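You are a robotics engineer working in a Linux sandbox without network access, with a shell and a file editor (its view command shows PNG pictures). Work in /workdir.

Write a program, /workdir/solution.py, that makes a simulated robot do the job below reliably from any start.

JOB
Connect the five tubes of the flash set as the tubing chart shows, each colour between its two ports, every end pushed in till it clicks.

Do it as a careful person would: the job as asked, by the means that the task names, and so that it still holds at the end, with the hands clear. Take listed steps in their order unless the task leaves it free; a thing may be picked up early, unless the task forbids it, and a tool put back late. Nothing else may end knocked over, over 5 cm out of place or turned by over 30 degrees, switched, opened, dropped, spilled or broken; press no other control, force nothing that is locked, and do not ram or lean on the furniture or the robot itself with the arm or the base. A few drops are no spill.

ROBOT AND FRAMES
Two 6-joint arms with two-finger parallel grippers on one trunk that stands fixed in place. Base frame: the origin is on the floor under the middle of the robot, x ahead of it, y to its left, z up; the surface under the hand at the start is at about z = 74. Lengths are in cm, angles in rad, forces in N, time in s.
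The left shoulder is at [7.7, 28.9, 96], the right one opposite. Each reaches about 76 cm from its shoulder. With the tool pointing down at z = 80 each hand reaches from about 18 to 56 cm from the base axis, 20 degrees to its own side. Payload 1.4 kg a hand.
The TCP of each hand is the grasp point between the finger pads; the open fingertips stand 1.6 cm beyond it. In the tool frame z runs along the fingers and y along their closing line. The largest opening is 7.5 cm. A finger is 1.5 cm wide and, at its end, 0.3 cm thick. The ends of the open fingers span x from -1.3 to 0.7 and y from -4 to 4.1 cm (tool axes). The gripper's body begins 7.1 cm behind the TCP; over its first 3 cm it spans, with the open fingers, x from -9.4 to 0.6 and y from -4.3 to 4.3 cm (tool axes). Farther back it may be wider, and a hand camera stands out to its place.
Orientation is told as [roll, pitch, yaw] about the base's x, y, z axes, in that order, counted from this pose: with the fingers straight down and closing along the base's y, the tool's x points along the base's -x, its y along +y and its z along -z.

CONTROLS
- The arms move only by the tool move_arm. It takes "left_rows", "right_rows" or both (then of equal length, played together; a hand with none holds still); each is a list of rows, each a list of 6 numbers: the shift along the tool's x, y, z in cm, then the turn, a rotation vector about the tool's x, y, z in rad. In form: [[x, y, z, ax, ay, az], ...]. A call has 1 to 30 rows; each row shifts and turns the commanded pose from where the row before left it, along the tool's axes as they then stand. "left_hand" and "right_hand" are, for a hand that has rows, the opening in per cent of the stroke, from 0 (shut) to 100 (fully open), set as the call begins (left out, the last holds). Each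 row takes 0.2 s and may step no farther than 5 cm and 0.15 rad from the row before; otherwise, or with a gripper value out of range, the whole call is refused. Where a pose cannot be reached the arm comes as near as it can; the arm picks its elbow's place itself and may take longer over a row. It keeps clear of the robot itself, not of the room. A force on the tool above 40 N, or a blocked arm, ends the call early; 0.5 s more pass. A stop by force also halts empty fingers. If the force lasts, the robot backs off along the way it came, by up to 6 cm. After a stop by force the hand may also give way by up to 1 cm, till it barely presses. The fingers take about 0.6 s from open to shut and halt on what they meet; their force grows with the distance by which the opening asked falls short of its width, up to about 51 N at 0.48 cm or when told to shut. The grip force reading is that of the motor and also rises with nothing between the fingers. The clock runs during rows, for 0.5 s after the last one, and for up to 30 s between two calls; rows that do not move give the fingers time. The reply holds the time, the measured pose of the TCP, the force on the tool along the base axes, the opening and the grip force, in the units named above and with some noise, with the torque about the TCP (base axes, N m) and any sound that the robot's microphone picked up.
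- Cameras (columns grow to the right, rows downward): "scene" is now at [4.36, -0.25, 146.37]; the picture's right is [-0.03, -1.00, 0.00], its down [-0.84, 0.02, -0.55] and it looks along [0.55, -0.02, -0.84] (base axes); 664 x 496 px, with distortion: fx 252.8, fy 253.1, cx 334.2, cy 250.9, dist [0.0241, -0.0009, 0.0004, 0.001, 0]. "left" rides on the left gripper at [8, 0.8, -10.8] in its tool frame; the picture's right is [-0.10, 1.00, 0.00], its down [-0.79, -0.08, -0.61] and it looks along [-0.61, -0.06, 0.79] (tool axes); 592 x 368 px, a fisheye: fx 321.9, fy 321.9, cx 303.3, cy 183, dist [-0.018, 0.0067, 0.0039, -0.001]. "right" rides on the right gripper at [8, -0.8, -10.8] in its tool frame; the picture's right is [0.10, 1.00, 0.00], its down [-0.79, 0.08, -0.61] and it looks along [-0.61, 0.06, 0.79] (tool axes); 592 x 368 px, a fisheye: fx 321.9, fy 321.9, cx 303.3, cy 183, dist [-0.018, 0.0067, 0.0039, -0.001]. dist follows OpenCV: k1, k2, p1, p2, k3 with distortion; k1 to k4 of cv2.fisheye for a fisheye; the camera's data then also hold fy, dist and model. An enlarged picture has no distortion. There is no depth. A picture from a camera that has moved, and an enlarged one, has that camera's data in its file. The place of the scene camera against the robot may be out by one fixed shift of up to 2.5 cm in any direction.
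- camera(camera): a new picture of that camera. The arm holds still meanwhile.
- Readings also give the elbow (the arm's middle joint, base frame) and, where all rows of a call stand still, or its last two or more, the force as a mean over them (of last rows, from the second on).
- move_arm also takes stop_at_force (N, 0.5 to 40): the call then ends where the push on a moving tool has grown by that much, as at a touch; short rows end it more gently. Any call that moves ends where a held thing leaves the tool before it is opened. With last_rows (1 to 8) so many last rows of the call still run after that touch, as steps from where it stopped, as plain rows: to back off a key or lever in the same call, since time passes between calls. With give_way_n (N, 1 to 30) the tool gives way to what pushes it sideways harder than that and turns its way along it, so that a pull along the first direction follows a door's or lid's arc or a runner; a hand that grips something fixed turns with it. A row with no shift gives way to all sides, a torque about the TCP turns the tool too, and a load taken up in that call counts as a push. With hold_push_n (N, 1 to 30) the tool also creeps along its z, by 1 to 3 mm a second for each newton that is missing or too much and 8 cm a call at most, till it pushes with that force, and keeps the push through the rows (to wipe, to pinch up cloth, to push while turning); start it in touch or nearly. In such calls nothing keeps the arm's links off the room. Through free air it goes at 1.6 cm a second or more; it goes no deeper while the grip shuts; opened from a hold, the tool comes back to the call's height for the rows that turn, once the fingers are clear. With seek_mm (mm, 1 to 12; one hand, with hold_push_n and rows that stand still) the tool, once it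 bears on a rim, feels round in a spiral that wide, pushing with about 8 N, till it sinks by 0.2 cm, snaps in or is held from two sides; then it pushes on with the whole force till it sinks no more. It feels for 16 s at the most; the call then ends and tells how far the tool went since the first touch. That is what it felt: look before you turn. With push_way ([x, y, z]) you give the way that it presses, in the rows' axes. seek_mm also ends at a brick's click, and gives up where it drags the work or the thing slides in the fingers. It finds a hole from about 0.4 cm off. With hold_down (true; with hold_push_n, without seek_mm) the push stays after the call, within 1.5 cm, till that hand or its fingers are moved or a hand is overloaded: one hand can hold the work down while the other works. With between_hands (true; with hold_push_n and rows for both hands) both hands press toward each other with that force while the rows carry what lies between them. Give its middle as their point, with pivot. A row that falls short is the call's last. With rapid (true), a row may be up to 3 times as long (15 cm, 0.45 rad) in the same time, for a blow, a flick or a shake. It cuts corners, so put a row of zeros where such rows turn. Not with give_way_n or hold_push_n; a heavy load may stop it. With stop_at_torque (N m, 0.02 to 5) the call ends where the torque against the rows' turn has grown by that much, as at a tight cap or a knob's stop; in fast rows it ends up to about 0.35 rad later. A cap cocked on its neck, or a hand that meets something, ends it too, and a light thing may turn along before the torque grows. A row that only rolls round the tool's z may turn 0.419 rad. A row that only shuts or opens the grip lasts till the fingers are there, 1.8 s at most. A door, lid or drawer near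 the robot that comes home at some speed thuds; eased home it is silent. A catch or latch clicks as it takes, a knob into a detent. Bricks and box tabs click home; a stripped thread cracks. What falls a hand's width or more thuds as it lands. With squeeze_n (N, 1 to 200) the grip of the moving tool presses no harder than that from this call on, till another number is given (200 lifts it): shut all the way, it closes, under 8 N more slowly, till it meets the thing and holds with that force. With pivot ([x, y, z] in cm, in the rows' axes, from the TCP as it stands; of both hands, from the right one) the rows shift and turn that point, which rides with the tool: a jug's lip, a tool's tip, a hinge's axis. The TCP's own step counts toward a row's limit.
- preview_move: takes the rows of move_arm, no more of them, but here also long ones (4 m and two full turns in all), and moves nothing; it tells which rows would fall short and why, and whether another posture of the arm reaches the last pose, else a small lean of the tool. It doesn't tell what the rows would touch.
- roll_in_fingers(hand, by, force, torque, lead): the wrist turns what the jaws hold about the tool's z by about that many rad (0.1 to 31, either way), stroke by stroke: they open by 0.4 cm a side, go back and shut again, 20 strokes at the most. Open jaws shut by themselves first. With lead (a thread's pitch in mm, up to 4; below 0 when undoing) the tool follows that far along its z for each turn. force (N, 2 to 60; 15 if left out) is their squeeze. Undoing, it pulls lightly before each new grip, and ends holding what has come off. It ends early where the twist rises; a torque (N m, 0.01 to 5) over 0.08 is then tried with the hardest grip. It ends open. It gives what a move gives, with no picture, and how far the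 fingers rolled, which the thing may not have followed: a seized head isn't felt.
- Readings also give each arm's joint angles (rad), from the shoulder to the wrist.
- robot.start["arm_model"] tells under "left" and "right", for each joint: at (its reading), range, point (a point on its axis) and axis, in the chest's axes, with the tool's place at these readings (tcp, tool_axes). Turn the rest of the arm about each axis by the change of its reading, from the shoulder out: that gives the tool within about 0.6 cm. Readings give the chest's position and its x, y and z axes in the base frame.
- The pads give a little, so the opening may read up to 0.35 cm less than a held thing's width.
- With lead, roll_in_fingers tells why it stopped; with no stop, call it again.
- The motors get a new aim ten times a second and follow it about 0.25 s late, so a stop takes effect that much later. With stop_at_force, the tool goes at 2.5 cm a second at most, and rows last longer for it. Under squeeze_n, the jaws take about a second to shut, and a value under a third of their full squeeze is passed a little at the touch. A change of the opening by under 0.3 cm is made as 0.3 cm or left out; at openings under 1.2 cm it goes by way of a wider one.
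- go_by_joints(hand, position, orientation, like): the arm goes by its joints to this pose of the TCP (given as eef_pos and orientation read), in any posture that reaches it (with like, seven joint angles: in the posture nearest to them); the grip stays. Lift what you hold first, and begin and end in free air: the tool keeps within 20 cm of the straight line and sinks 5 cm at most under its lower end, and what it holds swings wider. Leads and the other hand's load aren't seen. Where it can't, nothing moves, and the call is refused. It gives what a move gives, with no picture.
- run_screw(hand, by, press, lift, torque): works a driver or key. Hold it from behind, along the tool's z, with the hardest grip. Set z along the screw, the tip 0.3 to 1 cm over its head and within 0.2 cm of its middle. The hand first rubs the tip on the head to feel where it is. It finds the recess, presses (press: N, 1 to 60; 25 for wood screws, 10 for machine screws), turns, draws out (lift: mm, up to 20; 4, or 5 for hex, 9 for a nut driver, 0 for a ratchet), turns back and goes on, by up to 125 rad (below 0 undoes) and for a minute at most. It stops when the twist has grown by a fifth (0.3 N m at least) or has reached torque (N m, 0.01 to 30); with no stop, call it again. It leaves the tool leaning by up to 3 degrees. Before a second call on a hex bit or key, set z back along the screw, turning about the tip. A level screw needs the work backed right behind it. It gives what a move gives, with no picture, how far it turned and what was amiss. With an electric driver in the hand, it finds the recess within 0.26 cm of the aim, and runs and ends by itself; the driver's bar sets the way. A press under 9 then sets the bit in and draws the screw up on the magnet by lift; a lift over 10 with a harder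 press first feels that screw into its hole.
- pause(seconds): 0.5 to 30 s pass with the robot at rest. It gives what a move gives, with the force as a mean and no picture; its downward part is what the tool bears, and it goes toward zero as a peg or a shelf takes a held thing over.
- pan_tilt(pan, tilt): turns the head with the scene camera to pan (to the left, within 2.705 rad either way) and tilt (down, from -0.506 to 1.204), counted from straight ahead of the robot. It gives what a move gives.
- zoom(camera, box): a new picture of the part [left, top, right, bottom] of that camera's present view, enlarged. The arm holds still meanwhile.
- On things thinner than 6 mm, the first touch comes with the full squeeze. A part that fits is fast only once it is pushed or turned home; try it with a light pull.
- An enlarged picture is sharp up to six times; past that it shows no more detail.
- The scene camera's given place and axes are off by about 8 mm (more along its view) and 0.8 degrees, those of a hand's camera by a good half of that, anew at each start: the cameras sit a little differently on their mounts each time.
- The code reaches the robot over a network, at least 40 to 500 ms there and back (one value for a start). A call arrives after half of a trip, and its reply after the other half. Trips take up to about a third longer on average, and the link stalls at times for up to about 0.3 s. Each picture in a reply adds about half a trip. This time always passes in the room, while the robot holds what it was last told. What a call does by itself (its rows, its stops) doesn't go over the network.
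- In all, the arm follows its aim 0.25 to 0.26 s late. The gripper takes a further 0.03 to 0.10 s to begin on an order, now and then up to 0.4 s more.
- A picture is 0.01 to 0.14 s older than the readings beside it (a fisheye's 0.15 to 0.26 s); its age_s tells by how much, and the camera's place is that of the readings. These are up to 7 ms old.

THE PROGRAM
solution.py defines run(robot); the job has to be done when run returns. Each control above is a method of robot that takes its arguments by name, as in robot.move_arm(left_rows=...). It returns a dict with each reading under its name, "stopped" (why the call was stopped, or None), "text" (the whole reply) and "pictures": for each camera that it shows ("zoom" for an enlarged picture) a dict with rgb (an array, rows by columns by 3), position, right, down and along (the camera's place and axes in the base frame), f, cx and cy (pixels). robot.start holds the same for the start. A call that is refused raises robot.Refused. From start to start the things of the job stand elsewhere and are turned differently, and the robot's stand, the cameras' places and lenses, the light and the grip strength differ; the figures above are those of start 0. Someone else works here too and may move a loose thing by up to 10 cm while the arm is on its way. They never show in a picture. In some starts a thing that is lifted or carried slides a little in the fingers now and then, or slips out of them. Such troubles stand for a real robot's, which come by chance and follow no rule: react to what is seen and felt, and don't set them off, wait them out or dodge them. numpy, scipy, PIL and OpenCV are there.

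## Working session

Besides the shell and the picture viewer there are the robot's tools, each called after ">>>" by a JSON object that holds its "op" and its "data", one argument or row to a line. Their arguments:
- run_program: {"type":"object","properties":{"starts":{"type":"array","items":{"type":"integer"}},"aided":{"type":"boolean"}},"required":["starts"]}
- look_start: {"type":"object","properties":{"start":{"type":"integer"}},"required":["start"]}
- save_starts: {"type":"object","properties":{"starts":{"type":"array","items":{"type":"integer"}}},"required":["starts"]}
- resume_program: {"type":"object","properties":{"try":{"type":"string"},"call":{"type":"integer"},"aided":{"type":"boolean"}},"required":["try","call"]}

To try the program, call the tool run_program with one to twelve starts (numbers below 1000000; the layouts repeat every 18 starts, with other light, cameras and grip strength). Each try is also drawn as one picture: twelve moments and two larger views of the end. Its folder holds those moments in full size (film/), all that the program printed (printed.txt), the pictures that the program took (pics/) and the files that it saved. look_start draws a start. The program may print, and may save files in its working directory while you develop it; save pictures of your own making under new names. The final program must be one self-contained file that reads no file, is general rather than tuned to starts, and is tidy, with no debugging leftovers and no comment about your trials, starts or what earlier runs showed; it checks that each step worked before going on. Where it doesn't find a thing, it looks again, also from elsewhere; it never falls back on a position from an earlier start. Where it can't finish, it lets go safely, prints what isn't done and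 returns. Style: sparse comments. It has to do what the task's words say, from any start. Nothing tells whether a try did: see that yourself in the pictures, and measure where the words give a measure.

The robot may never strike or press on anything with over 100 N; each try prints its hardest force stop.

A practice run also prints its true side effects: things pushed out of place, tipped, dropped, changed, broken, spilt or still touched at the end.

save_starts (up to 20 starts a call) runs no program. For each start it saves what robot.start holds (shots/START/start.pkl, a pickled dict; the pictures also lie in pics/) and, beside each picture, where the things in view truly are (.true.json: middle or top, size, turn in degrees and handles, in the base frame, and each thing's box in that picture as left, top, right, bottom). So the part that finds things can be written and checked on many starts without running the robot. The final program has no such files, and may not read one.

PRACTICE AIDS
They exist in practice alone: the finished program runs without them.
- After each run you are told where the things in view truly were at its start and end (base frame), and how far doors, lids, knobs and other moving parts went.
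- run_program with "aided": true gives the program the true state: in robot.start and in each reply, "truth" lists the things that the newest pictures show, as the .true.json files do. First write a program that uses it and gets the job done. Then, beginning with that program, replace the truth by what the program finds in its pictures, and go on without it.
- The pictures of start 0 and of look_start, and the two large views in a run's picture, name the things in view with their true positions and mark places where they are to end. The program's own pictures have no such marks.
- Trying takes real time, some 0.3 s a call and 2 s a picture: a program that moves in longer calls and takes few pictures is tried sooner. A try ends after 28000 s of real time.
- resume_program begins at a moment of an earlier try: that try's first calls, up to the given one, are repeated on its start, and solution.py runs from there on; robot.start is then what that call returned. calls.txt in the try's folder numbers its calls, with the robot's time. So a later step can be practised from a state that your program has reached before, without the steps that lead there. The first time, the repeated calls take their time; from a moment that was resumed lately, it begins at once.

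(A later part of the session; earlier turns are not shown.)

```bash
cd /workdir; cat scene.py
```

```text
from core import *
from collections import Counter
from contextlib import suppress
from dataclasses import dataclass
from functools import partial
from scipy.sparse import coo_matrix, csgraph


def on_level(eye, points, z):
    """Where the rays from the eye through the points meet the level z."""
    rays = points - eye
    return eye + rays * ((z - eye[2]) / rays[..., 2])[..., None]


def locate_set(views):
    """The set's origin and yaw in the base frame, and the camera's pose in the set's frame; None if it does not show."""
    guess = vec(50, 28, BENCH_Z)
    views = [v.at(v.R, v.t - guess) for v in views]
    rings = np.vstack([find_rings(v, (-90, 32), (-16, 20)) for v in views])
    spots = on_level(views[0].t, np.c_[0 * rings[:, 0], rings[:, :2]], PORT_Z)
    pairs = match_rings(np.c_[spots[:, 1], spots[:, 0] + PORT_Z, rings[:, 2]], 30)
    if len(pairs) < 7:
        return None
    along, origin = np.polyfit(PORT_Y[pairs[:, 0]], spots[pairs[:, 1]], 1)
    yaw = np.arctan2(-along[0], along[1])
    origin = origin - PORT_Z * Z
    back = rot(-yaw * Z)
    prior = views[0].at(back @ views[0].R, back @ (views[0].t - origin))
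    hits = on_front((spots - views[0].t) @ views[0].R, prior.R, prior.t)
    rough = pose_from_rings(prior, hits[:, 1:], pairs, (1.5, 0.015))
    R, t, _, count = fit_front([v.at(rough.R, rough.t) for v in views], prior, (1.5, 0.015))
    return (origin + guess, yaw, R, t) if count > 60 else None


def climb(score, start, spread, rounds=7, count=150):
    """Cross-entropy search for the highest score near start."""
    random = np.random.default_rng(0)
    best, scatter = np.array(start, float), np.diag(np.square(spread))
    for _ in range(rounds):
        trials = np.vstack([best, random.multivariate_normal(best, scatter, count)])
        values = score(trials)
        elite = trials[np.argsort(-values)[:count // 8]]
        best, scatter = elite[:5].mean(0), 0.7 * np.cov(elite.T) + 0.3 * scatter
    return best, score(best[None])[0]


CHART = {"red": ("SOLVENTS A", "PUMP A"), "blue": ("SOLVENTS B", "PUMP B"), "black": ("DETECTOR OUT", "COLLECT IN"),
         "yellow": ("PUMP OUT", "COLUMN IN"), "green": ("DETECTOR IN", "COLUMN OUT")}
LENGTHS = {"red": 32, "blue": 32, "green": 38, "yellow": 39.5, "black": 40.5}
PROUD = 0.11
HUES = {"red": 0.57, "yellow": 1.43, "green": 2.9, "blue": -2.04}
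RADIUS, BODY, NOSE, BOOT = 0.65, 1.3, 2.2, 2.3  # of a plug, from its middle


def grid(*axes):
    return np.stack(np.meshgrid(*axes, indexing="ij"), -1).reshape(-1, len(axes))


def ramp(value, low, high):
    return np.clip((value - low) / (high - low), 0, 1)


def plug_outline():
    """Spots on a plug's outline as (along, across, bulge of an end face), their normals and weights."""
    parts = []
    for side in (-1, 1):
        out = vec(0, side, 0)
        parts += [(vec(u, 0.7 * side, 0), out, 1.0) for u in np.linspace(-1.1, 1.1, 7)]
        parts += [(vec(u, r * side, 0), out, 0.7) for u, r in ((-1.9, 0.37), (-2.2, 0.31), (-2.7, 0.25), (-3.2, 0.25))]
        parts += [(vec(u, 0.25 * side, 0), out, -0.7) for u in (2.7, 3.2)]
        parts += [(vec(BODY, v * side, np.sqrt(0.49 - v * v)), X, 1.0) for v in (0.15, 0.36, 0.52)]
        parts += [(vec(-BODY, v * side, -np.sqrt(0.49 - v * v)), -X, 1.0) for v in (0.56,)]
    points, normals, weights = map(np.array, zip(*parts))
    return points, normals, weights / weights[weights > 0].sum()


OUTLINE, OUTLINE_NORMALS, OUTLINE_WEIGHTS = plug_outline()
INSIDE = grid(np.linspace(-1.1, 1.1, 6), [-0.45, -0.15, 0.15, 0.45], [0])


def spaced(line, step):
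    """Evenly spaced spots along a line, about a step apart."""
    run = np.r_[0, np.abs(np.diff(line)).cumsum()]
    return np.interp(np.linspace(0, run[-1], max(2, round(run[-1] / step) + 1)), run, line)


@dataclass
class Plug:
    centre: complex
    yaw: float
    score: float = 1.0

    def at(self, ahead):
        return self.centre + ahead * towards(self.yaw)


@dataclass
class Tube:
    colour: str
    spots: np.ndarray  # 0.5 cm apart, from the middle of one plug to that of the other
    ends: list  # each a loose Plug, the name of a port, or None where the end does not show
    covers: list  # (spot, colour) wherever another tube lies over this one

    def turned(self):
        return Tube(self.colour, self.spots[::-1], self.ends[::-1], self.covers)

    def from_loose_ends(self):
        return [tube for tube in (self, self.turned()) if not isinstance(tube.ends[0], str)]

    @property
    def anchored(self):
        return any(isinstance(end, str) for end in self.ends)

    def outline(self):
        body = flat(grid(np.linspace(-1.0, NOSE, 8), [-0.4, 0.4]))
        return np.concatenate([spaced(self.spots, 0.25), *[end.at(body) for end in self.ends if isinstance(end, Plug)]])


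class Plan:
    """The bench from above: for each colour, how surely each spot shows it."""

    SCALE = 10

    def __init__(self, views, low, high):
        self.eye, self.low = views[0].t, np.array(low, float)
        self.x, self.y = np.meshgrid(*[np.arange(a, b, 1 / self.SCALE) for a, b in zip(low, high)], indexing="ij")
        points = np.stack([self.x, self.y, np.full_like(self.x, RADIUS)], -1)
        layers = np.array([v.read(v.rgb.astype(np.float32), points) for v in views])
        seen = np.isfinite(layers).sum(0)
        light = np.log(np.nan_to_num(layers).sum(0) / np.maximum(seen, 1) + 10).astype(np.float32)
        seen = seen[..., 0] > 0
        ahead = seen & (self.x < -0.5)
        light -= np.median(light[ahead if ahead.any() else seen], 0)
        plain = seen & (np.ptp(light, axis=-1) < 0.15) & (np.abs(light).max(-1) < 0.5)
        self.plain = plain
        light[~seen] = 0
        ground = np.where((plain & ahead)[..., None], light, np.nan)[::4, ::4]
        blank = np.isnan(ground[..., 0])
        ground = ground[tuple(ndimage.distance_transform_edt(blank, return_indices=True)[1])]
        ground = ndimage.median_filter(np.nan_to_num(ground), (11, 11, 1))
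        light -= cv2.resize(ground, light.shape[1::-1])
        a, b = light[..., 0] - light[..., 1], light[..., :2].mean(-1) - light[..., 2]
        hue, chroma = np.arctan2(b, a), np.hypot(a, b)
        self.shows = {c: ramp(chroma, 0.15, 0.45) * ramp(np.abs(wrap(hue - h)), 0.5, 0.3) for c, h in HUES.items()}
        self.shows["black"] = ramp(light.max(-1), -0.06, -0.26) * ramp(chroma, 0.3, 0.15)
        self.ink = dict(self.shows, black=-1.5 * np.minimum(light.max(-1), 0))
        disc = cv2.getStructuringElement(cv2.MORPH_ELLIPSE, (11, 11))
        self.solid = dict(self.shows, black=cv2.morphologyEx(self.shows["black"], cv2.MORPH_CLOSE, disc))
        near = cv2.dilate(np.max([self.shows[c] for c in HUES], 0), np.ones((5, 5)))
        sure = dict(self.shows, black=ramp(self.ink["black"], 0.7, 1.0) * (1 - near))
        self.others = {c: np.max([sure[o] for o in sure if o != c], 0) for c in sure}
        dark = ramp(self.ink["black"], 0.35, 0.8)
        self.tubes = dict({c: self.shows[c] * (1 - dark) for c in HUES}, black=dark)

    def read(self, image, points):
        cells = (points[..., :2] - self.low) * self.SCALE
        return np.nan_to_num(sample(image, cells[..., ::-1].reshape(-1, cells.shape[-2], 2))).reshape(cells.shape[:-1])

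    def likeness(self, colour, poses, z=RADIUS):
        """How much each (x, y, yaw) looks like a level plug of this colour."""
        centre = np.c_[poses[:, :2], np.full(len(poses), z)]
        axis = np.c_[np.cos(poses[:, 2]), np.sin(poses[:, 2]), 0 * poses[:, 2]]
        sight = unit(centre - self.eye)
        across = unit(np.cross(axis, sight))
        end_on = (axis * sight).sum(1)[:, None]
        bulge = (axis - end_on * sight) * np.abs(end_on) / np.sqrt(1 - end_on**2)
        frame = np.stack([axis, across, bulge], 1)

        def at(image, spots):
            return self.read(image, on_level(self.eye, centre[:, None] + spots @ frame, RADIUS))

        step, ink = 0.14 * OUTLINE_NORMALS, self.ink[colour]
        edges = np.tanh(2 * np.maximum(at(ink, OUTLINE - step) - at(ink, OUTLINE + step), 0))
        return 0.75 * edges @ OUTLINE_WEIGHTS + 0.25 * at(self.solid[colour], INSIDE).mean(1)

    def plugs(self, colour, allowed):
        """The likeliest plugs of a colour that have their middle on an allowed spot."""
        thick = (cv2.GaussianBlur(self.solid[colour], (0, 0), 0.4 * self.SCALE) > 0.6) & allowed
        spots = self.low + np.argwhere(thick[::2, ::2]) * 2 / self.SCALE
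        if not len(spots):
            return []
        yaws = np.arange(32) * np.pi / 16
        scores = np.array([self.likeness(colour, np.c_[spots, np.full(len(spots), yaw)]) for yaw in yaws])
        best, found = scores.max(0), []
        while best.max() > 0.4 and len(found) < 6:
            k = best.argmax()
            pose, score = climb(lambda p: self.likeness(colour, p), [*spots[k], yaws[scores[:, k].argmax()]],
                                (0.15, 0.15, 0.1), 4, 100)
            found.append(Plug(flat(pose), wrap(pose[2]), score))
            offset = (spots - spots[k]) @ rot(pose[2] * Z)[:2, :2]
            best[(np.abs(offset) < (3.0, 1.0)).all(1)] = 0
        return sorted(found, key=lambda p: -p.score)

    def trace(self, colour, allowed, start=None, end=None):
        """Spots 0.5 cm apart along a tube from start, up to end or as far as it shows."""
        own = (cv2.GaussianBlur(self.tubes[colour], (0, 0), 0.12 * self.SCALE) * allowed)[::2, ::2].ravel()
        cost = 1 / (0.02 + own**2 + 0.12 * self.others[colour][::2, ::2].ravel())
        spots = (self.x + 1j * self.y)[::2, ::2].ravel()
        cell = np.arange(len(own)).reshape(self.x[::2, ::2].shape)
        a = np.r_[cell[:-1, :-1], cell[:-1, :-1], cell[:-1, :-1], cell[1:, :-1]].ravel()
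        b = np.r_[cell[1:, :-1], cell[:-1, 1:], cell[1:, 1:], cell[:-1, 1:]].ravel()
        graph = coo_matrix(((cost[a] + cost[b]) / 2 * np.abs(spots[a] - spots[b]), (a, b)), (len(own),) * 2)
        first = own.argmax() if start is None else np.abs(spots - start).argmin()
        total, before = csgraph.dijkstra(graph, False, first, return_predecessors=True)
        path = [np.argmax(np.where((own > 0.6) & (total < 150), total, -1)) if end is None else np.abs(spots - end).argmin()]
        while before[path[-1]] >= 0:
            path.append(before[path[-1]])
        if len(path) < 15 or end is None and own[path[0]] < 0.6:
            return spots[:0]
        return spaced(ndimage.gaussian_filter1d(spots[path[::-1]], 1.5, mode="nearest"), 0.5)


class Layout:
    """Which ports are filled, how the tubes run, and which lies over which."""

    def __init__(self, plan, edges, believed):
        beside = ((plan.y > MODULES[0][0] + 0.6) & (plan.y < 26)) | (plan.y < MODULES[-1][1] - 0.6)
        self.bench = (plan.x > edges[0]) & (plan.y > edges[1]) & ((plan.x < -0.4) | beside)
        self.plan, self.filled, self.tubes, self.lines = plan, {}, [], {}
        for colour, ports in CHART.items():
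            for port in ports:
                self.inspect(colour, port, 0.45 if port in believed else 0.75)
            self.follow(colour)
        for tube in self.tubes:
            tube.covers += self.covers(tube)

    def inspect(self, colour, port, least):
        """Notes a plug in this port, with how far it stands out from being home."""
        (x, y, yaw), score = climb(partial(self.plan.likeness, colour, z=PORT_Z), [-BODY - 0.1, PORTS[port], 0],
                                   (0.35, 0.1, 0.05), 6, 200)
        out = 0.06 - BODY - x
        if score > least and -0.4 < out < 1.1 and abs(y - PORTS[port]) < 0.45 and abs(yaw) < 0.35:
            self.filled[port] = out if score > 0.7 else 0.0

    def follow(self, colour):
        plan, allowed, length = self.plan, self.bench.copy(), LENGTHS[colour] - 2 * BOOT
        ends, boots = [port for port in CHART[colour] if port in self.filled], []
        for port in ends:
            middle, boot = flat(on_level(plan.eye, stack([-BODY, -BODY - BOOT], PORTS[port], PORT_Z), RADIUS))
            allowed &= np.abs(plan.x + 1j * plan.y - middle) > 2.0
            boots.append(boot)
        for plug in plan.plugs(colour, allowed) if len(ends) < 2 else []:
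            if len(ends) == 2 or plug.score < 0.6:
                break
            boot = plug.at(-BOOT)
            if plug.score > 0.8 or not ends or abs(len(plan.trace(colour, self.bench, boots[0], boot)) / 2 - length) < 4:
                ends.append(plug)
                boots.append(boot)
        line = plan.trace(colour, self.bench, *(boots or plan.trace(colour, self.bench)[-1:]))
        line = line if len(ends) == 2 else line[:int(2 * length)]
        if len(line) < 6:
            return
        ends += [None] * (2 - len(ends))
        height, middles, run = 0.25, [], np.arange(len(line)) / 2
        for end, part, far in zip(ends, (line, line[::-1]), (run, run[::-1])):
            if isinstance(end, str):
                height = height + (PORT_Z - 0.25) * np.cos(ramp(far, 0, 11) * np.pi / 2)**2
                middles.append(complex(-BODY, PORTS[end]))
            else:
                height = height + (RADIUS - 0.25) * ramp(far, 4, 0)
                middles.append(end.centre if end else part[0] + BOOT * towards(np.angle(part[0] - part[3])))
        spots = np.r_[middles[0], flat(on_level(plan.eye, upright(line, RADIUS), height)), middles[1]]
        self.lines[colour] = line
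        self.tubes.append(Tube(colour, spaced(spots, 0.5), ends, []))

    def covers(self, tube):
        noses = [[end.at(NOSE)] if isinstance(end, Plug) else [] for end in tube.ends]
        line = spaced(np.r_[noses[0], self.lines[tube.colour], noses[1]], 0.125)
        shows = {colour: self.plan.read(self.plan.tubes[colour], upright(line, 0)) for colour in self.lines}
        for colour, other in self.lines.items():
            near = np.abs(line[:, None] - other).min(1) < 2.5
            labels, count = ndimage.label(ndimage.binary_closing(
                near & (shows[tube.colour] < 0.35) & (shows[colour] > 0.6), np.ones(7)))
            yield from ((line[labels == k + 1].mean(), colour) for k in range(count))

    def undone(self):
        return [port for port in PORTS if self.filled.get(port, np.inf) > PROUD]


def plug_edges():
    """Spots on the edges that a plug shows from behind, their directions, and the normals of the faces there."""
    a = np.arange(7) * np.pi / 3
    corner = np.c_[0 * a, np.sin(a), np.cos(a)]
    face = unit(corner[:-1] + corner[1:])
    edges = []
    for k in range(6):
        for s in np.linspace(0.1, 0.9, 5):
            spot, way = (1 - s) * corner[k] + s * corner[k + 1], corner[k + 1] - corner[k]
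            edges += [(0.75 * spot + 1.18 * X, way, face[k], face[k]), (0.75 * spot - 1.18 * X, way, face[k], -X),
                      (0.66 * spot - BODY * X, way, -X, -X)]
        edges += [(0.75 * corner[k] + u * X, X, face[k - 1], face[k]) for u in (-0.7, 0, 0.7)]
    for b in np.linspace(-1.9, 1.9, 12):
        out = vec(0, np.sin(b), np.cos(b))
        edges += [(r * out - u * X, np.cross(X, out), -X, -X) for u, r in ((BODY, 0.45), (2.22, 0.3))]
    return [np.array(part) for part in zip(*edges)]


EDGES = plug_edges()


def edge_strengths(view, blurs):
    light = cv2.GaussianBlur(np.log(view.rgb.astype(np.float32) + 12), (0, 0), 1.3)
    gx, gy = cv2.Sobel(light, -1, 1, 0), cv2.Sobel(light, -1, 0, 1)
    tensor = np.dstack([(gx * gx).sum(2), (gx * gy).sum(2), (gy * gy).sum(2)])
    power = tensor[..., :1] + tensor[..., 2:]
    return [cv2.GaussianBlur(tensor / (power + 4 * np.median(power) + 1e-6), (0, 0), blur) for blur in blurs]


def fit_held(view, centre, axes):
    """The middle and the axis of a plug seen from close behind, near the given pose, and how well they fit."""
    points, ways, *faces = EDGES
    rear = centre - BODY * axes[:, 0]
    shifts = np.array([unit(rear - view.t), axes[:, 1], axes[:, 2]])

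    def place(x):
        R = axes @ Rotation.from_euler("xyz", x[:, 3:]).as_matrix()
        return rear + x[:, :3] @ shifts + BODY * R[:, :, 0], R

    def score(image, x):
        middle, R = place(x)
        spots = middle[:, None] + points @ R.transpose(0, 2, 1)
        uv = view.project(spots)
        dx, dy = unit(view.project(spots + 0.01 * ways @ R.transpose(0, 2, 1)) - uv).transpose(2, 0, 1)
        xx, xy, yy = np.nan_to_num(sample(image, uv)).transpose(2, 0, 1)
        along = ((xx - yy) * (dy * dy - dx * dx) - 4 * xy * dx * dy) / (xx + yy + 0.5)
        eye = (view.t - middle)[:, None] @ R - points
        return (along * (np.maximum(*[(eye * face).sum(-1) for face in faces]) > 0)).sum(1) / 100

    coarse, medium, fine = [partial(score, image) for image in edge_strengths(view, (9, 4, 1.8))]
    spread, fits = vec(0.4, 0.05, 0.22, 0.2, 0.08, 0.03), []
    outline = climb(coarse, np.zeros(6), spread, 6, 300)[0]
    for pitch in np.linspace(-0.2, 0.25, 6):
        x = climb(medium, np.r_[outline[:4], pitch, 0], spread * (1, 0.5, 0.3, 0.3, 0.4, 0.5), 5, 120)[0]
        fits.append(climb(fine, x, 0.15 * spread, 5, 100))
    x, value = max(fits, key=lambda fit: fit[1])
    middle, R = place(x[None])
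    return middle[0], R[0, :, 0], value
```

View /workdir/runs/014_start9/film.png

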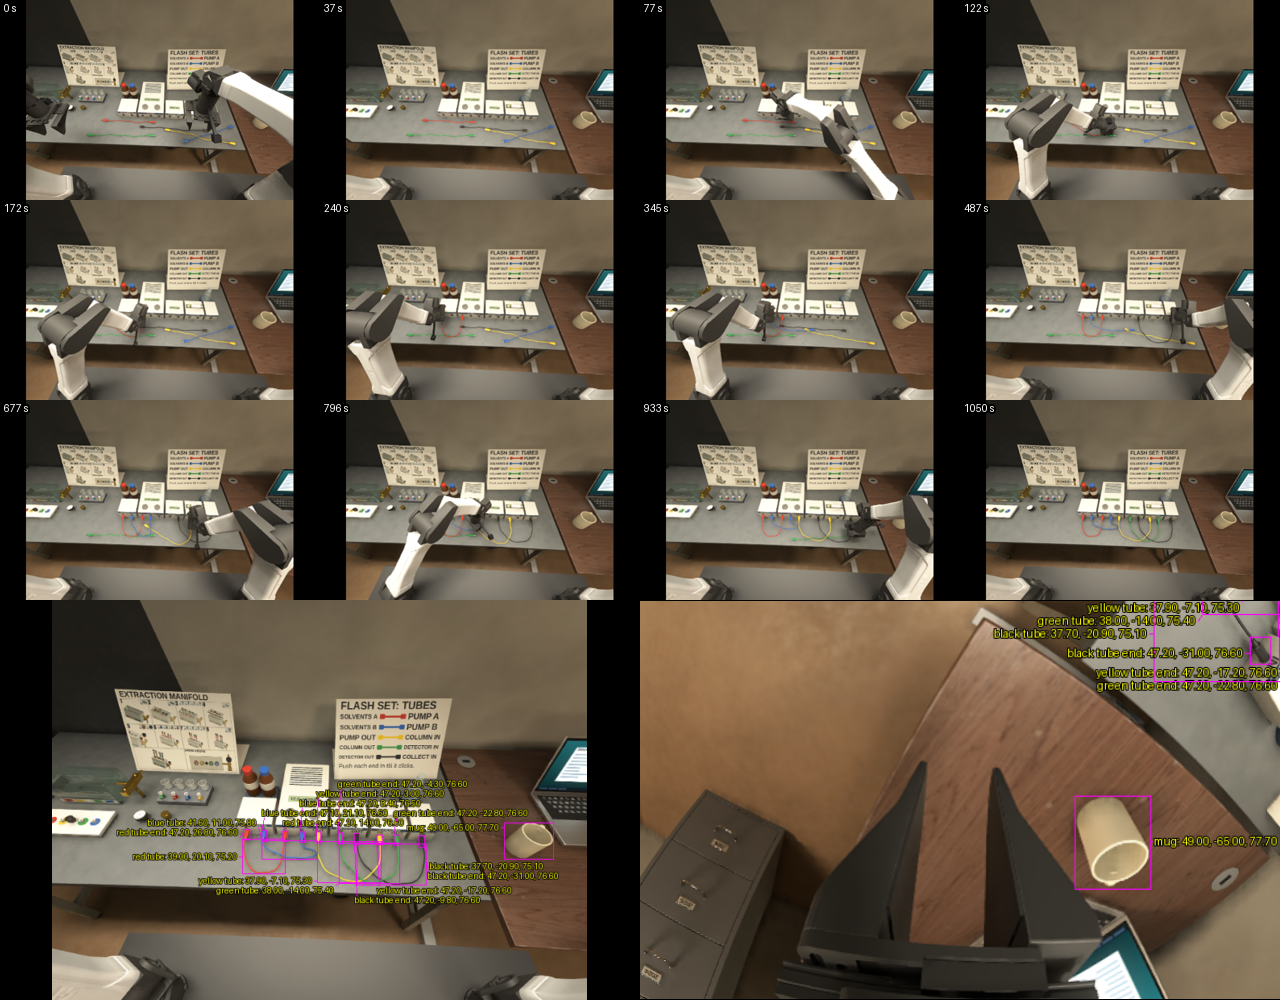

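```bash
cd /workdir; cat core.py
```

```text
import cv2
import numpy as np
from scipy import ndimage
from scipy.optimize import least_squares
from scipy.spatial import cKDTree
from scipy.spatial.transform import Rotation

# Lengths are in cm. The set's frame: x into its front, y to the left from
# the port SOLVENTS A, z up from the bench.
PORTS = {"SOLVENTS A": 0.0, "SOLVENTS B": -5.6, "PUMP A": -12.8, "PUMP B": -18.3,
         "PUMP OUT": -23.8, "DETECTOR IN": -31.0, "DETECTOR OUT": -36.6,
         "COLUMN IN": -44.0, "COLUMN OUT": -49.6, "COLLECT IN": -57.8}
PORT_Y = np.array(list(PORTS.values()))
MODULES = [(3.2, -8.8), (-9.8, -26.8), (-27.8, -39.8), (-40.8, -52.8), (-53.8, -61.8)]
PORT_Z, RING, BAND, SET_TOP = 2.6, 0.835, (5.2, 6.6), 7.1
BENCH_Z, CLEAR = 74.0, 8.5

HANDS = ("left", "right")
JOINTS = [0, 1, 3, 4, 5, 6]
DOWN = np.diag([-1.0, 1.0, -1.0])
X, Y, Z = np.eye(3)
STROKE = 7.5
TIP = np.array([0.6, 0.0, 1.6])
TIP_HALF = 0.13
STILL = [0.0] * 6
STIFFNESS = 100 * np.array([200, 250, 250, 13.6, 11, 11])  # N cm per rad
PARKED = np.array([-1.1, 0.15, 1.6, 1.39, 1.57, 0.0])
ELBOW_LEAST, BODY_FRONT = 0.55, 20.5


def vec(*v):
    return np.array(v, float)


def rot(v):
    return cv2.Rodrigues(np.asarray(v, float))[0]


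def rotvec(R):
    return Rotation.from_matrix(R).as_rotvec()


def unit(v):
    return v / np.linalg.norm(v, axis=-1, keepdims=True)


def skew(v):
    return np.array([[0, -v[2], v[1]], [v[2], 0, -v[0]], [-v[1], v[0], 0]])


def wrap(a):
    return (a + np.pi) % (2 * np.pi) - np.pi


def stack(*parts):
    return np.stack(np.broadcast_arrays(*parts), -1).astype(float)


def flat(points):
    """Points seen from above, as x + i * y."""
    return points[..., 0] + 1j * points[..., 1]


def upright(spots, z):
    return stack(np.real(spots), np.imag(spots), z)


def towards(yaw):
    return np.exp(1j * yaw)


def heading(yaw):
    return stack(np.cos(yaw), np.sin(yaw), 0)


def attitude(yaw, tilt, lean=0.0):
    """Fingers down, swung forward by tilt, leaning about the heading, turned to yaw."""
    angles = stack(yaw, lean, -tilt)
    return Rotation.from_euler("ZXY", angles.reshape(-1, 3)).as_matrix().reshape(*angles.shape, 3) @ DOWN


class View:
    """A picture with its camera's pose (R, t) in some frame."""

    def __init__(self, pic):
        self.rgb = np.asarray(pic["rgb"])
        self.R = Rotation.from_matrix(np.array([pic["right"], pic["down"], pic["along"]]).T).as_matrix()
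        self.t = np.array(pic["position"], float)
        self.f = vec(pic["f"], pic.get("fy", pic["f"]))
        self.c = vec(pic["cx"], pic["cy"])
        self.model, self.dist = pic.get("model"), pic.get("dist")

    def at(self, R, t):
        other = object.__new__(View)
        other.__dict__.update(self.__dict__, R=R, t=t)
        return other

    def project(self, points):
        p = (np.asarray(points, float) - self.t) @ self.R
        k = self.dist
        if self.model == "fisheye":
            r = np.hypot(p[..., 0], p[..., 1]) + 1e-9
            a = np.arctan2(r, p[..., 2])
            scale = a * (1 + k[0] * a**2 + k[1] * a**4 + k[2] * a**6 + k[3] * a**8) / r
        else:
            scale = 1 / np.maximum(p[..., 2], 1e-3)
            if self.model:
                r2 = np.minimum((p[..., 0]**2 + p[..., 1]**2) * scale**2, 9)
                scale = scale * (1 + k[0] * r2 + k[1] * r2**2)
        return p[..., :2] * scale[..., None] * self.f + self.c

    def rays(self, uv):
        xy = (np.asarray(uv, float) - self.c) / self.f
        return unit(np.concatenate([xy, np.ones_like(xy[..., :1])], -1)) @ self.R.T

    def box(self, points):
        uv = self.project(points)
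        size = self.rgb.shape[1::-1]
        lo, hi = np.clip(uv.min(0), 0, size), np.clip(uv.max(0), 0, size)
        return [int(v) for v in (*lo, *np.ceil(hi))]

    def read(self, image, points):
        return sample(image, self.project(points))

    def brightness(self):
        return np.log(cv2.GaussianBlur(self.rgb[..., :2].astype(np.float32).mean(2), (0, 0), 0.8) + 12)


def sample(image, uv):
    uv = np.clip(uv, -9, 9999).astype(np.float32)
    return cv2.remap(image, uv[..., 0], uv[..., 1], cv2.INTER_LINEAR, borderValue=(np.nan,) * 4)


def peaks(score, size, least):
    return np.argwhere((score == cv2.dilate(score, np.ones((size, size)))) & (score > least))


# ---- the set's front as a landmark ----

def front_edges():
    points, normals = [], []
    for y in PORT_Y:
        for a in np.arange(20) * np.pi / 10:
            n = vec(0, np.cos(a), np.sin(a))
            if n[2] < 0.9:
                points.append(vec(0, y, PORT_Z) + RING * n)
                normals.append(n)
    for left, right in MODULES:
        for y in np.arange(left - 0.6, right + 0.5, -0.5):
            points += [vec(0, y, BAND[0]), vec(0, y, BAND[1])]
            normals += [-Z, Z]
    return np.array(points), np.array(normals)


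EDGE_POINTS, EDGE_NORMALS = front_edges()


def on_front(rays, R, t):
    d = rays @ R.T
    return t - d * (t[0] / d[:, 0])[:, None]


def find_rings(view, y_range, z_range, s=8):
    """Dark rings on the plane x = 0, as (y, z, score)."""
    ys, zs = np.arange(*y_range, 1 / s), np.arange(*z_range, 1 / s)
    y, z = np.meshgrid(ys, zs)
    face = view.read(view.brightness(), stack(0, y, z))
    seen = np.isfinite(face)
    dz, dy = np.mgrid[-12:13, -12:13] / s
    r = np.hypot(dy, dz)
    ring = np.clip((r - RING) * s + 0.5, 0, 1).astype(np.float32)
    mask = ((r < 1.35) & (r > 0.4) & (dz < 1.05)).astype(np.float32)
    score = cv2.matchTemplate(np.nan_to_num(face), ring, cv2.TM_CCOEFF_NORMED, mask=mask)
    score = np.nan_to_num(score, posinf=0, neginf=0)
    score[(cv2.erode(seen.astype(np.uint8), np.ones((21, 21)))[12:-12, 12:-12] == 0) | (score > 1)] = 0
    i, j = peaks(score, 9, 0.7).T
    return np.c_[ys[j + 12], zs[i + 12], score[i, j]]


def match_rings(rings, reach):
    """Pairs (port, ring) of the row of ports that fits the rings best."""
    best, pairs = 0, np.zeros((0, 2), int)
    scale, slope = [a.ravel() for a in np.meshgrid(np.arange(0.88, 1.125, 0.01), np.arange(-0.12, 0.125, 0.015))]
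    for ring in rings:
        for y in PORT_Y:
            shift = np.linalg.norm(ring[:2] - [y, PORT_Z])
            if shift > reach:
                continue
            row = ring[:2] + np.stack([np.outer(scale, PORT_Y - y), np.outer(slope, PORT_Y - y)], -1)
            dist = np.linalg.norm(row[:, :, None] - rings[:, :2], axis=-1)
            near, which = dist.min(2), dist.argmin(2)
            value = (rings[which, 2] * np.clip(1 - near / 0.6, 0, 1)).sum(1) - 0.3 * shift / reach
            k = value.argmax()
            if value[k] > best:
                best, pairs = value[k], np.c_[np.arange(len(PORT_Y)), which[k]][near[k] < 0.6]
    return pairs


def pose_from_rings(view, rings, pairs, spread):
    rays = (np.c_[np.zeros(len(pairs)), rings[pairs[:, 1], :2]] - view.t) @ view.R
    ports = np.c_[PORT_Y[pairs[:, 0]], np.full(len(pairs), PORT_Z)]

    def misfit(x):
        hit = on_front(rays, rot(x[3:]) @ view.R, view.t + x[:3])
        return np.r_[(hit[:, 1:] - ports).ravel() / 0.08, x / np.repeat(spread, 3)]

    x = least_squares(misfit, np.zeros(6)).x
    return view.at(rot(x[3:]) @ view.R, view.t + x[:3])


def fit_front(views, prior, spread, ranges=(0.5, 0.3, 0.15, 0.1)):
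    """Camera pose from the edges of rings and bands in views that share it.

    Gives R, t, the information that the edges hold, and how many of them fit."""
    R, t = views[0].R, views[0].t
    images = [v.brightness() for v in views]
    for reach in ranges:
        steps = np.linspace(-reach - 0.06, reach + 0.06, 41)
        step = steps[1] - steps[0]
        w = max(1, round(0.06 / step))
        found = []
        for view, image in zip(views, images):
            profile = view.at(R, t).read(image, EDGE_POINTS[:, None] + steps[:, None] * EDGE_NORMALS[:, None])
            rise = np.nan_to_num(profile[:, 2 * w:] - profile[:, :-2 * w])
            i, j = np.arange(len(rise)), rise.argmax(1)
            good = (rise[i, j] > 0.12) & (j > 0) & (j < rise.shape[1] - 1) & np.isfinite(profile).all(1)
            j = np.clip(j, 1, rise.shape[1] - 2)
            a, b, c = rise[i, j - 1], rise[i, j], rise[i, j + 1]
            offset = steps[j + w] + step * 0.5 * (a - c) / np.minimum(a - 2 * b + c, -1e-6)
            found.append(np.c_[i, offset][good])
        index, offset = np.vstack(found).T
        if len(index) < 12:
            return R, t, np.zeros((6, 6)), 0
        points, normals = EDGE_POINTS[index.astype(int)], EDGE_NORMALS[index.astype(int)]
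        rays = (points + offset[:, None] * normals - t) @ R

        def miss(x):
            return ((on_front(rays, rot(x[3:]) @ R, t + x[:3]) - points) * normals).sum(1)

        def misfit(x):
            e = miss(x) / (reach / 3)
            away = np.r_[t + x[:3] - prior.t, rotvec(rot(x[3:]) @ R @ prior.R.T)]
            return np.r_[np.sign(e) * np.sqrt(np.log1p(e * e)), away / np.repeat(spread, 3)]

        x = least_squares(misfit, np.zeros(6)).x
        fits = np.abs(miss(x)) < 0.04
        slope = np.array([(miss(x + d) - miss(x))[fits] / 1e-4 for d in 1e-4 * np.eye(6)])
        R, t = rot(x[3:]) @ R, t + x[:3]
    return R, t, slope @ slope.T / 0.04**2, int(fits.sum())


def sight_front(view, reach, spread):
    """fit_front for one view whose pose may be out by reach at the front."""
    rings = find_rings(view, (-68, 10), (-5, 11))
    pairs = match_rings(rings, reach)
    if not len(pairs):
        return view.R, view.t, np.zeros((6, 6)), 0
    return fit_front([pose_from_rings(view, rings, pairs, spread)], view, spread)


def find_fingertips(views, gap):
    """Shift of the hand camera on its mount, from views given in the tool's frame."""
    view = views[0]
    backlit = np.sort([v.rgb.astype(np.float32).max(2) for v in views], 0)[-2]
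    rays, tips = [], []
    for side in (-1, 1):
        tip = TIP + side * (gap / 2 + TIP_HALF) * Y
        half = 1.5 * view.f[0] / np.linalg.norm(tip - view.t)
        steps = np.arange(-half, half, 0.25)
        uv = view.project(tip) + np.stack(np.meshgrid(steps, steps), -1)
        patch = sample(backlit, uv)
        dark, bright = np.percentile(patch, [3, 60])
        labels, _ = ndimage.label(ndimage.binary_opening(patch < dark + 0.4 * (bright - dark), iterations=2))
        finger = labels == np.bincount(labels[labels > 0]).argmax()
        point = uv[finger]
        rays.append(view.rays(point[point[:, 1] < point[:, 1].min() + half * 0.05].mean(0)))
        tips.append(tip)
    across = [np.eye(3) - np.outer(r, r) for r in rays]
    return np.linalg.solve(sum(across), sum(a @ p for a, p in zip(across, tips))) - view.t


# ---- arms ----

class Chain:
    """Kinematics of one arm in the base frame."""

    def __init__(self, start, hand):
        model, chest = start["arm_model"][hand], np.array(start["chest position"])
        self.at = np.array(model["at"])[JOINTS]
        self.low, self.high = np.array(model["range"])[JOINTS].T
        self.low[2] = ELBOW_LEAST
        self.points = np.array(model["point"])[JOINTS] + chest
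        self.axes = unit(np.array(model["axis"])[JOINTS])
        self.tcp = np.array(model["tcp"]) + chest
        self.tool = Rotation.from_matrix(np.array(model["tool_axes"]).T).as_matrix()
        self.bearing = np.arctan2(-self.axes[1, 0], self.axes[1, 1])
        wrist = self.points[5] + self.axes[5] * ((self.points[4] - self.points[5]) @ self.axes[5])
        self.wrist = (wrist - self.tcp) @ self.tool
        self.links = [self.in_plane(v, self.bearing) for v in np.diff([*self.points[:4], wrist], axis=0)]
        self.senses = np.sign([self.axes[0, 2], 1, 1, 1, self.axes[4] @ heading(self.bearing),
                               self.axes[5] @ self.tool[:, 2]])

    def forward(self, q):
        R, t = np.eye(3), np.zeros(3)
        points, axes = np.empty((6, 3)), np.empty((6, 3))
        for i in range(6):
            points[i], axes[i] = R @ self.points[i] + t, R @ self.axes[i]
            R = R @ rot(self.axes[i] * (q[i] - self.at[i]))
            t = points[i] - R @ self.points[i]
        return R @ self.tcp + t, R @ self.tool, points, axes

    @staticmethod
    def in_plane(v, bearing):
        """A vector as reach + i * height, in the upright plane of the arm."""
        return (v * heading(bearing)).sum(-1) + 1j * v[..., 2]

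    def inverse(self, p, R):
        """The joint angles for poses, with the elbow up; it is straight for a pose too far away."""
        wrist, along = p + R @ self.wrist - self.points[0], R[..., 2]
        bearing = np.arctan2(wrist[..., 1], wrist[..., 0])
        shoulder, upper, fore, link = self.links
        pitch = np.angle(link / self.in_plane(along, bearing))
        span = self.in_plane(wrist, bearing) - shoulder - link * towards(-pitch)
        rise = np.arccos(np.clip((abs(upper)**2 + abs(span)**2 - abs(fore)**2) / (2 * abs(upper * span)), -1, 1))
        elbow = abs(upper) * towards(np.angle(span) + rise)
        first, second = np.angle(upper / elbow), np.angle(fore / (span - elbow))
        across = heading(bearing + np.pi / 2)
        hinge = (np.cross(along, across)[..., None] * R).sum(-2)
        roll = np.angle(flat(heading(self.bearing) @ self.tool) / flat(hinge))
        swivel = np.arcsin((along * across).sum(-1)) - np.arcsin(self.tool[:, 2] @ heading(self.bearing + np.pi / 2))
        change = stack(bearing - self.bearing, first, second - first, pitch - second, swivel, roll)
        return wrap(self.at + self.senses * change)

    def weight(self, q):
        """Rough gravity torques (N m), by which the joints sag."""
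        _, R, points, axes = self.forward(q)
        centres = [points[1], points[1:3].mean(0), points[2:4].mean(0), points[4], points[5], points[5] + 3 * R[:, 2]]
        moments = vec(0, 1.2, 1.0, 0.35, 0.35, 0.6)[:, None] * 0.0981
        return np.array([np.cross((moments * (centres - points[i]))[i:].sum(0), -Z) @ axes[i] for i in range(6)])


class Calibration:
    """Where the set stands, and how each arm's true pose differs from its readings.

    x: the set's origin and yaw; then for each hand its joints' offsets, their sag
    under load, and a small shift and turn of the hand itself."""

    ARM_SPREAD = np.r_[[0.02, 0.02, 0.02, 0.04, 0.03, 0.03], [1e-5, 0.002, 0.002, 0.012, 0.012, 1e-5],
                       [0.1] * 3, [0.006] * 3]

    def __init__(self, chains, origin, yaw):
        self.chains, self.sightings = chains, []
        self.prior = np.r_[origin[:2], BENCH_Z, yaw, np.zeros(36)]
        self.spread = np.r_[2.0, 2.0, 0.4, 0.015, self.ARM_SPREAD, self.ARM_SPREAD]
        self.x = self.prior.copy()

    @staticmethod
    def part(hand):
        return slice(4, 22) if hand == "left" else slice(22, 40)

    def true_pose(self, hand, p, R, q):
        """The hand's pose in the set's frame, from its readings."""
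        chain, x = self.chains[hand], self.x[self.part(hand)]
        p0, R0 = chain.forward(q)[:2]
        p1, R1 = chain.forward(q + x[:6] + x[6:12] * chain.weight(q))[:2]
        p, R = p1 + R1 @ R0.T @ (p - p0), R1 @ R0.T @ R
        back = rot(-self.x[3] * Z)
        return back @ (p + R @ x[12:15] - self.x[:3]), back @ R @ rot(x[15:])

    def sightings_of(self, hand):
        return [sighting for sighting in self.sightings if sighting[0] == hand]

    def in_base(self, p, R):
        turn = rot(self.x[3] * Z)
        return p @ turn.T + self.x[:3], turn @ R

    def add(self, hand, reading, mount, R, t, information):
        loose = np.diag(np.repeat([0.07, 0.003], 3)**2)
        weight = information @ np.linalg.inv(np.eye(6) + loose @ information)
        self.sightings.append((hand, reading, mount, R, t, weight))
        for _ in range(3):
            normal, pull = np.diag(self.spread**-2), (self.prior - self.x) / self.spread**2
            for sighting in self.sightings:
                error, jac, weight = self.linearise(*sighting)
                trust = 1 / max(1, np.sqrt(abs(error @ weight @ error)) / 5)
                normal += trust * jac.T @ weight @ jac
                pull += trust * jac.T @ weight @ error
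            self.x += np.linalg.solve(normal, pull)

    def linearise(self, hand, reading, mount, R, t, weight):
        p, turned = self.true_pose(hand, *reading)
        camera = p + turned @ mount[1]
        back = rot(-self.x[3] * Z)
        _, _, points, axes = self.chains[hand].forward(reading[2])
        points, axes = (points - self.x[:3]) @ back.T, axes @ back.T
        joints = np.vstack([np.cross(axes, camera - points).T, axes.T])
        jac = np.zeros((6, 40))
        jac[:3, :3], jac[:, 3] = -back, -np.r_[np.cross(Z, camera), Z]
        jac[:, self.part(hand)] = np.c_[joints, joints * self.chains[hand].weight(reading[2]),
                                        np.vstack([turned, np.zeros((3, 3))]),
                                        np.vstack([skew(p - camera) @ turned, turned])]
        return np.r_[t - camera, rotvec(R @ (turned @ mount[0]).T)], jac, weight


def rows_between(p0, R0, p1, R1, step, turn):
    spin = rotvec(R0.T @ R1)
    n = int(max(1, np.ceil(np.linalg.norm(p1 - p0) / step), np.ceil(np.linalg.norm(spin) / turn)))
    return [np.r_[(R0 @ rot(spin * i / n)).T @ (p1 - p0) / n, spin / n].tolist() for i in range(n)]


def frame(pose):
    """The TCP's place and axes for a pose: the fingertips' x, y, z, then yaw, tilt, lean."""
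    R = attitude(pose[..., 3], pose[..., 4], pose[..., 5])
    return pose[..., :3] - R @ TIP, R


def raised(pose, z):
    return np.where(np.arange(6) == 2, z, pose)


class Halted(Exception):
    """A step did not go as planned."""


class Arm:
    def __init__(self, rig, hand):
        self.rig, self.hand = rig, hand
        self.side = 1 if hand == "left" else -1
        self.chain = Chain(rig.state, hand)
        self.aim = self.reading()[:2]
        self.goal, self.shut = None, False
        self.fisheye = self.in_tool(rig.state["pictures"][hand])
        self.shift = np.zeros(3)

    def sense(self, name):
        return np.array(self.rig.state[f"{self.hand}_{name}"], float)

    def reading(self):
        R = Rotation.from_euler("xyz", self.sense("orientation")).as_matrix() @ DOWN
        return self.sense("eef_pos"), R, self.sense("joint angles")[JOINTS]

    def frame(self):
        return self.rig.calibration.true_pose(self.hand, *self.reading())

    def pose(self):
        p, R = self.frame()
        back, lean, yaw = Rotation.from_matrix(R @ DOWN).as_euler("yxz")
        return np.r_[p + R @ TIP, yaw, -back, lean]

    def tip(self):
        return self.pose()[:3]

    def in_tool(self, picture):
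        view, (p, R, _) = View(picture), self.reading()
        return view.at(R.T @ view.R, R.T @ (view.t - p))

    def mount(self):
        return self.fisheye.R, self.fisheye.t + self.shift

    def look(self, box):
        """An enlarged picture, with its camera in the hand's frame."""
        return View(self.rig.zoom(self.hand, box)).at(*self.mount())

    def look_at(self, point, half):
        corners = point + half * (np.array([[-1, -1, 0], [-1, 1, 0], [1, -1, 0], [1, 1, 0]]) @ self.fisheye.R.T)
        return self.look(self.fisheye.at(*self.mount()).box(corners))

    def in_set(self, view):
        p, R = self.frame()
        return view.at(R @ view.R, p + R @ view.t)

    def reaches(self, pose, margin=0.07):
        calibration = self.rig.calibration
        p, R = calibration.in_base(*frame(pose))
        q = self.chain.inverse(p, R) - calibration.x[calibration.part(self.hand)][:6]
        return ((np.minimum(q - self.chain.low, self.chain.high - q).min(-1) > margin)
                & ((p + R @ self.fisheye.t)[..., 0] > BODY_FRONT))

    def solve(self, pose):
        """The reading at which the hand truly has this pose."""
        calibration = self.rig.calibration
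        p, R = want_p, want_R = calibration.in_base(*frame(pose))
        for _ in range(3):
            got_p, got_R = calibration.in_base(*calibration.true_pose(self.hand, p, R, self.chain.inverse(p, R)))
            p, R = p + want_p - got_p, want_R @ got_R.T @ R
        return p, R

    def play(self, rows, gap=None, **options):
        if gap is not None:
            options[f"{self.hand}_hand"], self.shut = float(np.clip(100 * gap / STROKE, 0, 100)), gap == 0
        for i in range(0, len(rows), 30):
            reply = self.rig.call("move_arm", **{f"{self.hand}_rows": rows[i:i + 30]}, **options)
            trouble = reply["stopped"] or next((key for key in reply if "out of reach" in key), None)
            if trouble:
                self.aim = self.reading()[:2]
                self.goal = None if self.goal is None else self.pose()
                raise Halted(trouble)

    def drive(self, aims, step=4.0, turn=0.13, rest=0, **options):
        """Through poses given as readings."""
        rows = []
        for aim in aims:
            rows += rows_between(*self.aim, *aim, step, turn)
            self.aim = aim
        self.play(rows + [STILL] * rest, **options)

    def move(self, *poses, **options):
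        """Through true poses of the set's frame."""
        aims = []
        for pose in poses:
            legs = 1 + int(np.abs(pose - self.goal)[3:].max() / 0.6)
            aims += [self.solve(between) for between in np.linspace(self.goal, pose, legs + 1)[1:]]
            self.goal = pose
        self.drive(aims, **options)

    def swing(self, end):
        """Aims that lead to these joint angles: the arm draws in high, turns, and reaches out again."""
        start = self.chain.inverse(*self.aim)
        drawn = [np.r_[q[0], PARKED[1:3], np.clip(q[1:4].sum() - PARKED[1:3].sum(), 1.0, 1.4), q[4:]]
                 for q in (start, end)]
        aims = []
        for a, b in zip([start, *drawn], [*drawn, end]):
            steps = int(max(np.abs(b - a).max(), np.abs(b - a)[[0, 4, 5]].sum() / 1.2) / 0.12 + 0.9)
            aims += [self.chain.forward(q)[:2] for q in np.linspace(a, b, steps + 1)[1:]]
        return aims

    def reach_out(self, pose, gap):
        above = self.solve(raised(pose, max(pose[2], CLEAR)))
        self.goal = pose
        self.drive([*self.swing(self.chain.inverse(*above)), self.solve(pose)], 4.9, 0.148, rest=2, gap=gap)

    def park(self):
        if self.goal is not None and self.tip()[2] < CLEAR:
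            self.move(np.r_[self.tip()[:2], CLEAR, self.goal[3:]], step=2.5)
        self.drive(self.swing(PARKED), 4.9, 0.148, rest=1)
        self.goal = None

    def nudge(self, shift, turn=np.eye(3), **options):
        """A small step from the present aim, along the set's axes."""
        axes = rot(self.rig.calibration.x[3] * Z)
        self.drive([(self.aim[0] + axes @ shift, axes @ turn @ axes.T @ self.aim[1])], **options)

    def settle(self, within=0.07, tries=3):
        """Works off what the soft joints leave undone."""
        p, R = frame(self.goal)
        for _ in range(tries):
            here, turned = self.frame()
            if np.linalg.norm(p - here) < within and np.linalg.norm(rotvec(R @ turned.T)) < 0.02:
                break
            self.nudge(0.8 * np.clip(p - here, -1.5, 1.5), R @ turned.T, rest=1)
            if np.linalg.norm(self.sense("contact_force")) > 20:
                raise Halted("the hand is caught on something")

    def touch_down(self):
        """Lowers the fingertips until they bear lightly on something; gives their height."""
        self.nudge((0.85 - self.tip()[2]) * Z, step=0.4, rest=2, stop_at_force=22)
        idle = min(self.sense("mean force")[2], 5)
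        aside = 0.6 * (self.goal[:3] - self.tip()) * (1, 1, 0)
        for _ in range(8):
            height = self.tip()[2]
            self.nudge(aside - 0.22 * Z, rest=2)
            short, aside = 0.22 - (height - self.tip()[2]), 0 * aside
            if self.sense("mean force")[2] > idle + (2.5 if short > 0.11 else 8):
                break
        return self.tip()[2]

    def grip(self, gap):
        self.play([STILL] * 4, gap=gap)
        return float(self.sense("finger_gap"))

    def press(self, aim, point, force):
        """Aims past a pose by as much as the joints yield when that point of the tool exerts the force."""
        q = self.reading()[2]
        p, R, points, axes = self.chain.forward(q)
        bent_p, bent_R = self.chain.forward(q + np.cross(axes, p + R @ point - points) @ force / STIFFNESS)[:2]
        self.drive([(aim[0] + bent_p - p, bent_R @ R.T @ aim[1])], step=0.5, rest=2)


class Rig:
    def __init__(self, robot):
        self.robot, self.state = robot, robot.start
        self.arms = [Arm(self, hand) for hand in HANDS]
        self.calibration = None
        self.sounds = []

    def call(self, name, **arguments):
        try:
            reply = getattr(self.robot, name)(**arguments)
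        except self.robot.Refused as refusal:
            for arm in self.arms:
                arm.aim = arm.reading()[:2]
            raise Halted(f"{name} was refused: {refusal}") from refusal
        if "left_eef_pos" in reply:
            self.state = reply
        if reply.get("heard"):
            self.sounds.append(str(reply["heard"]))
        return reply

    def heard(self, *words):
        return any(word in sound for word in words for sound in self.sounds)

    def zoom(self, camera, box):
        return self.call("zoom", camera=camera, box=box)["pictures"]["zoom"]
```

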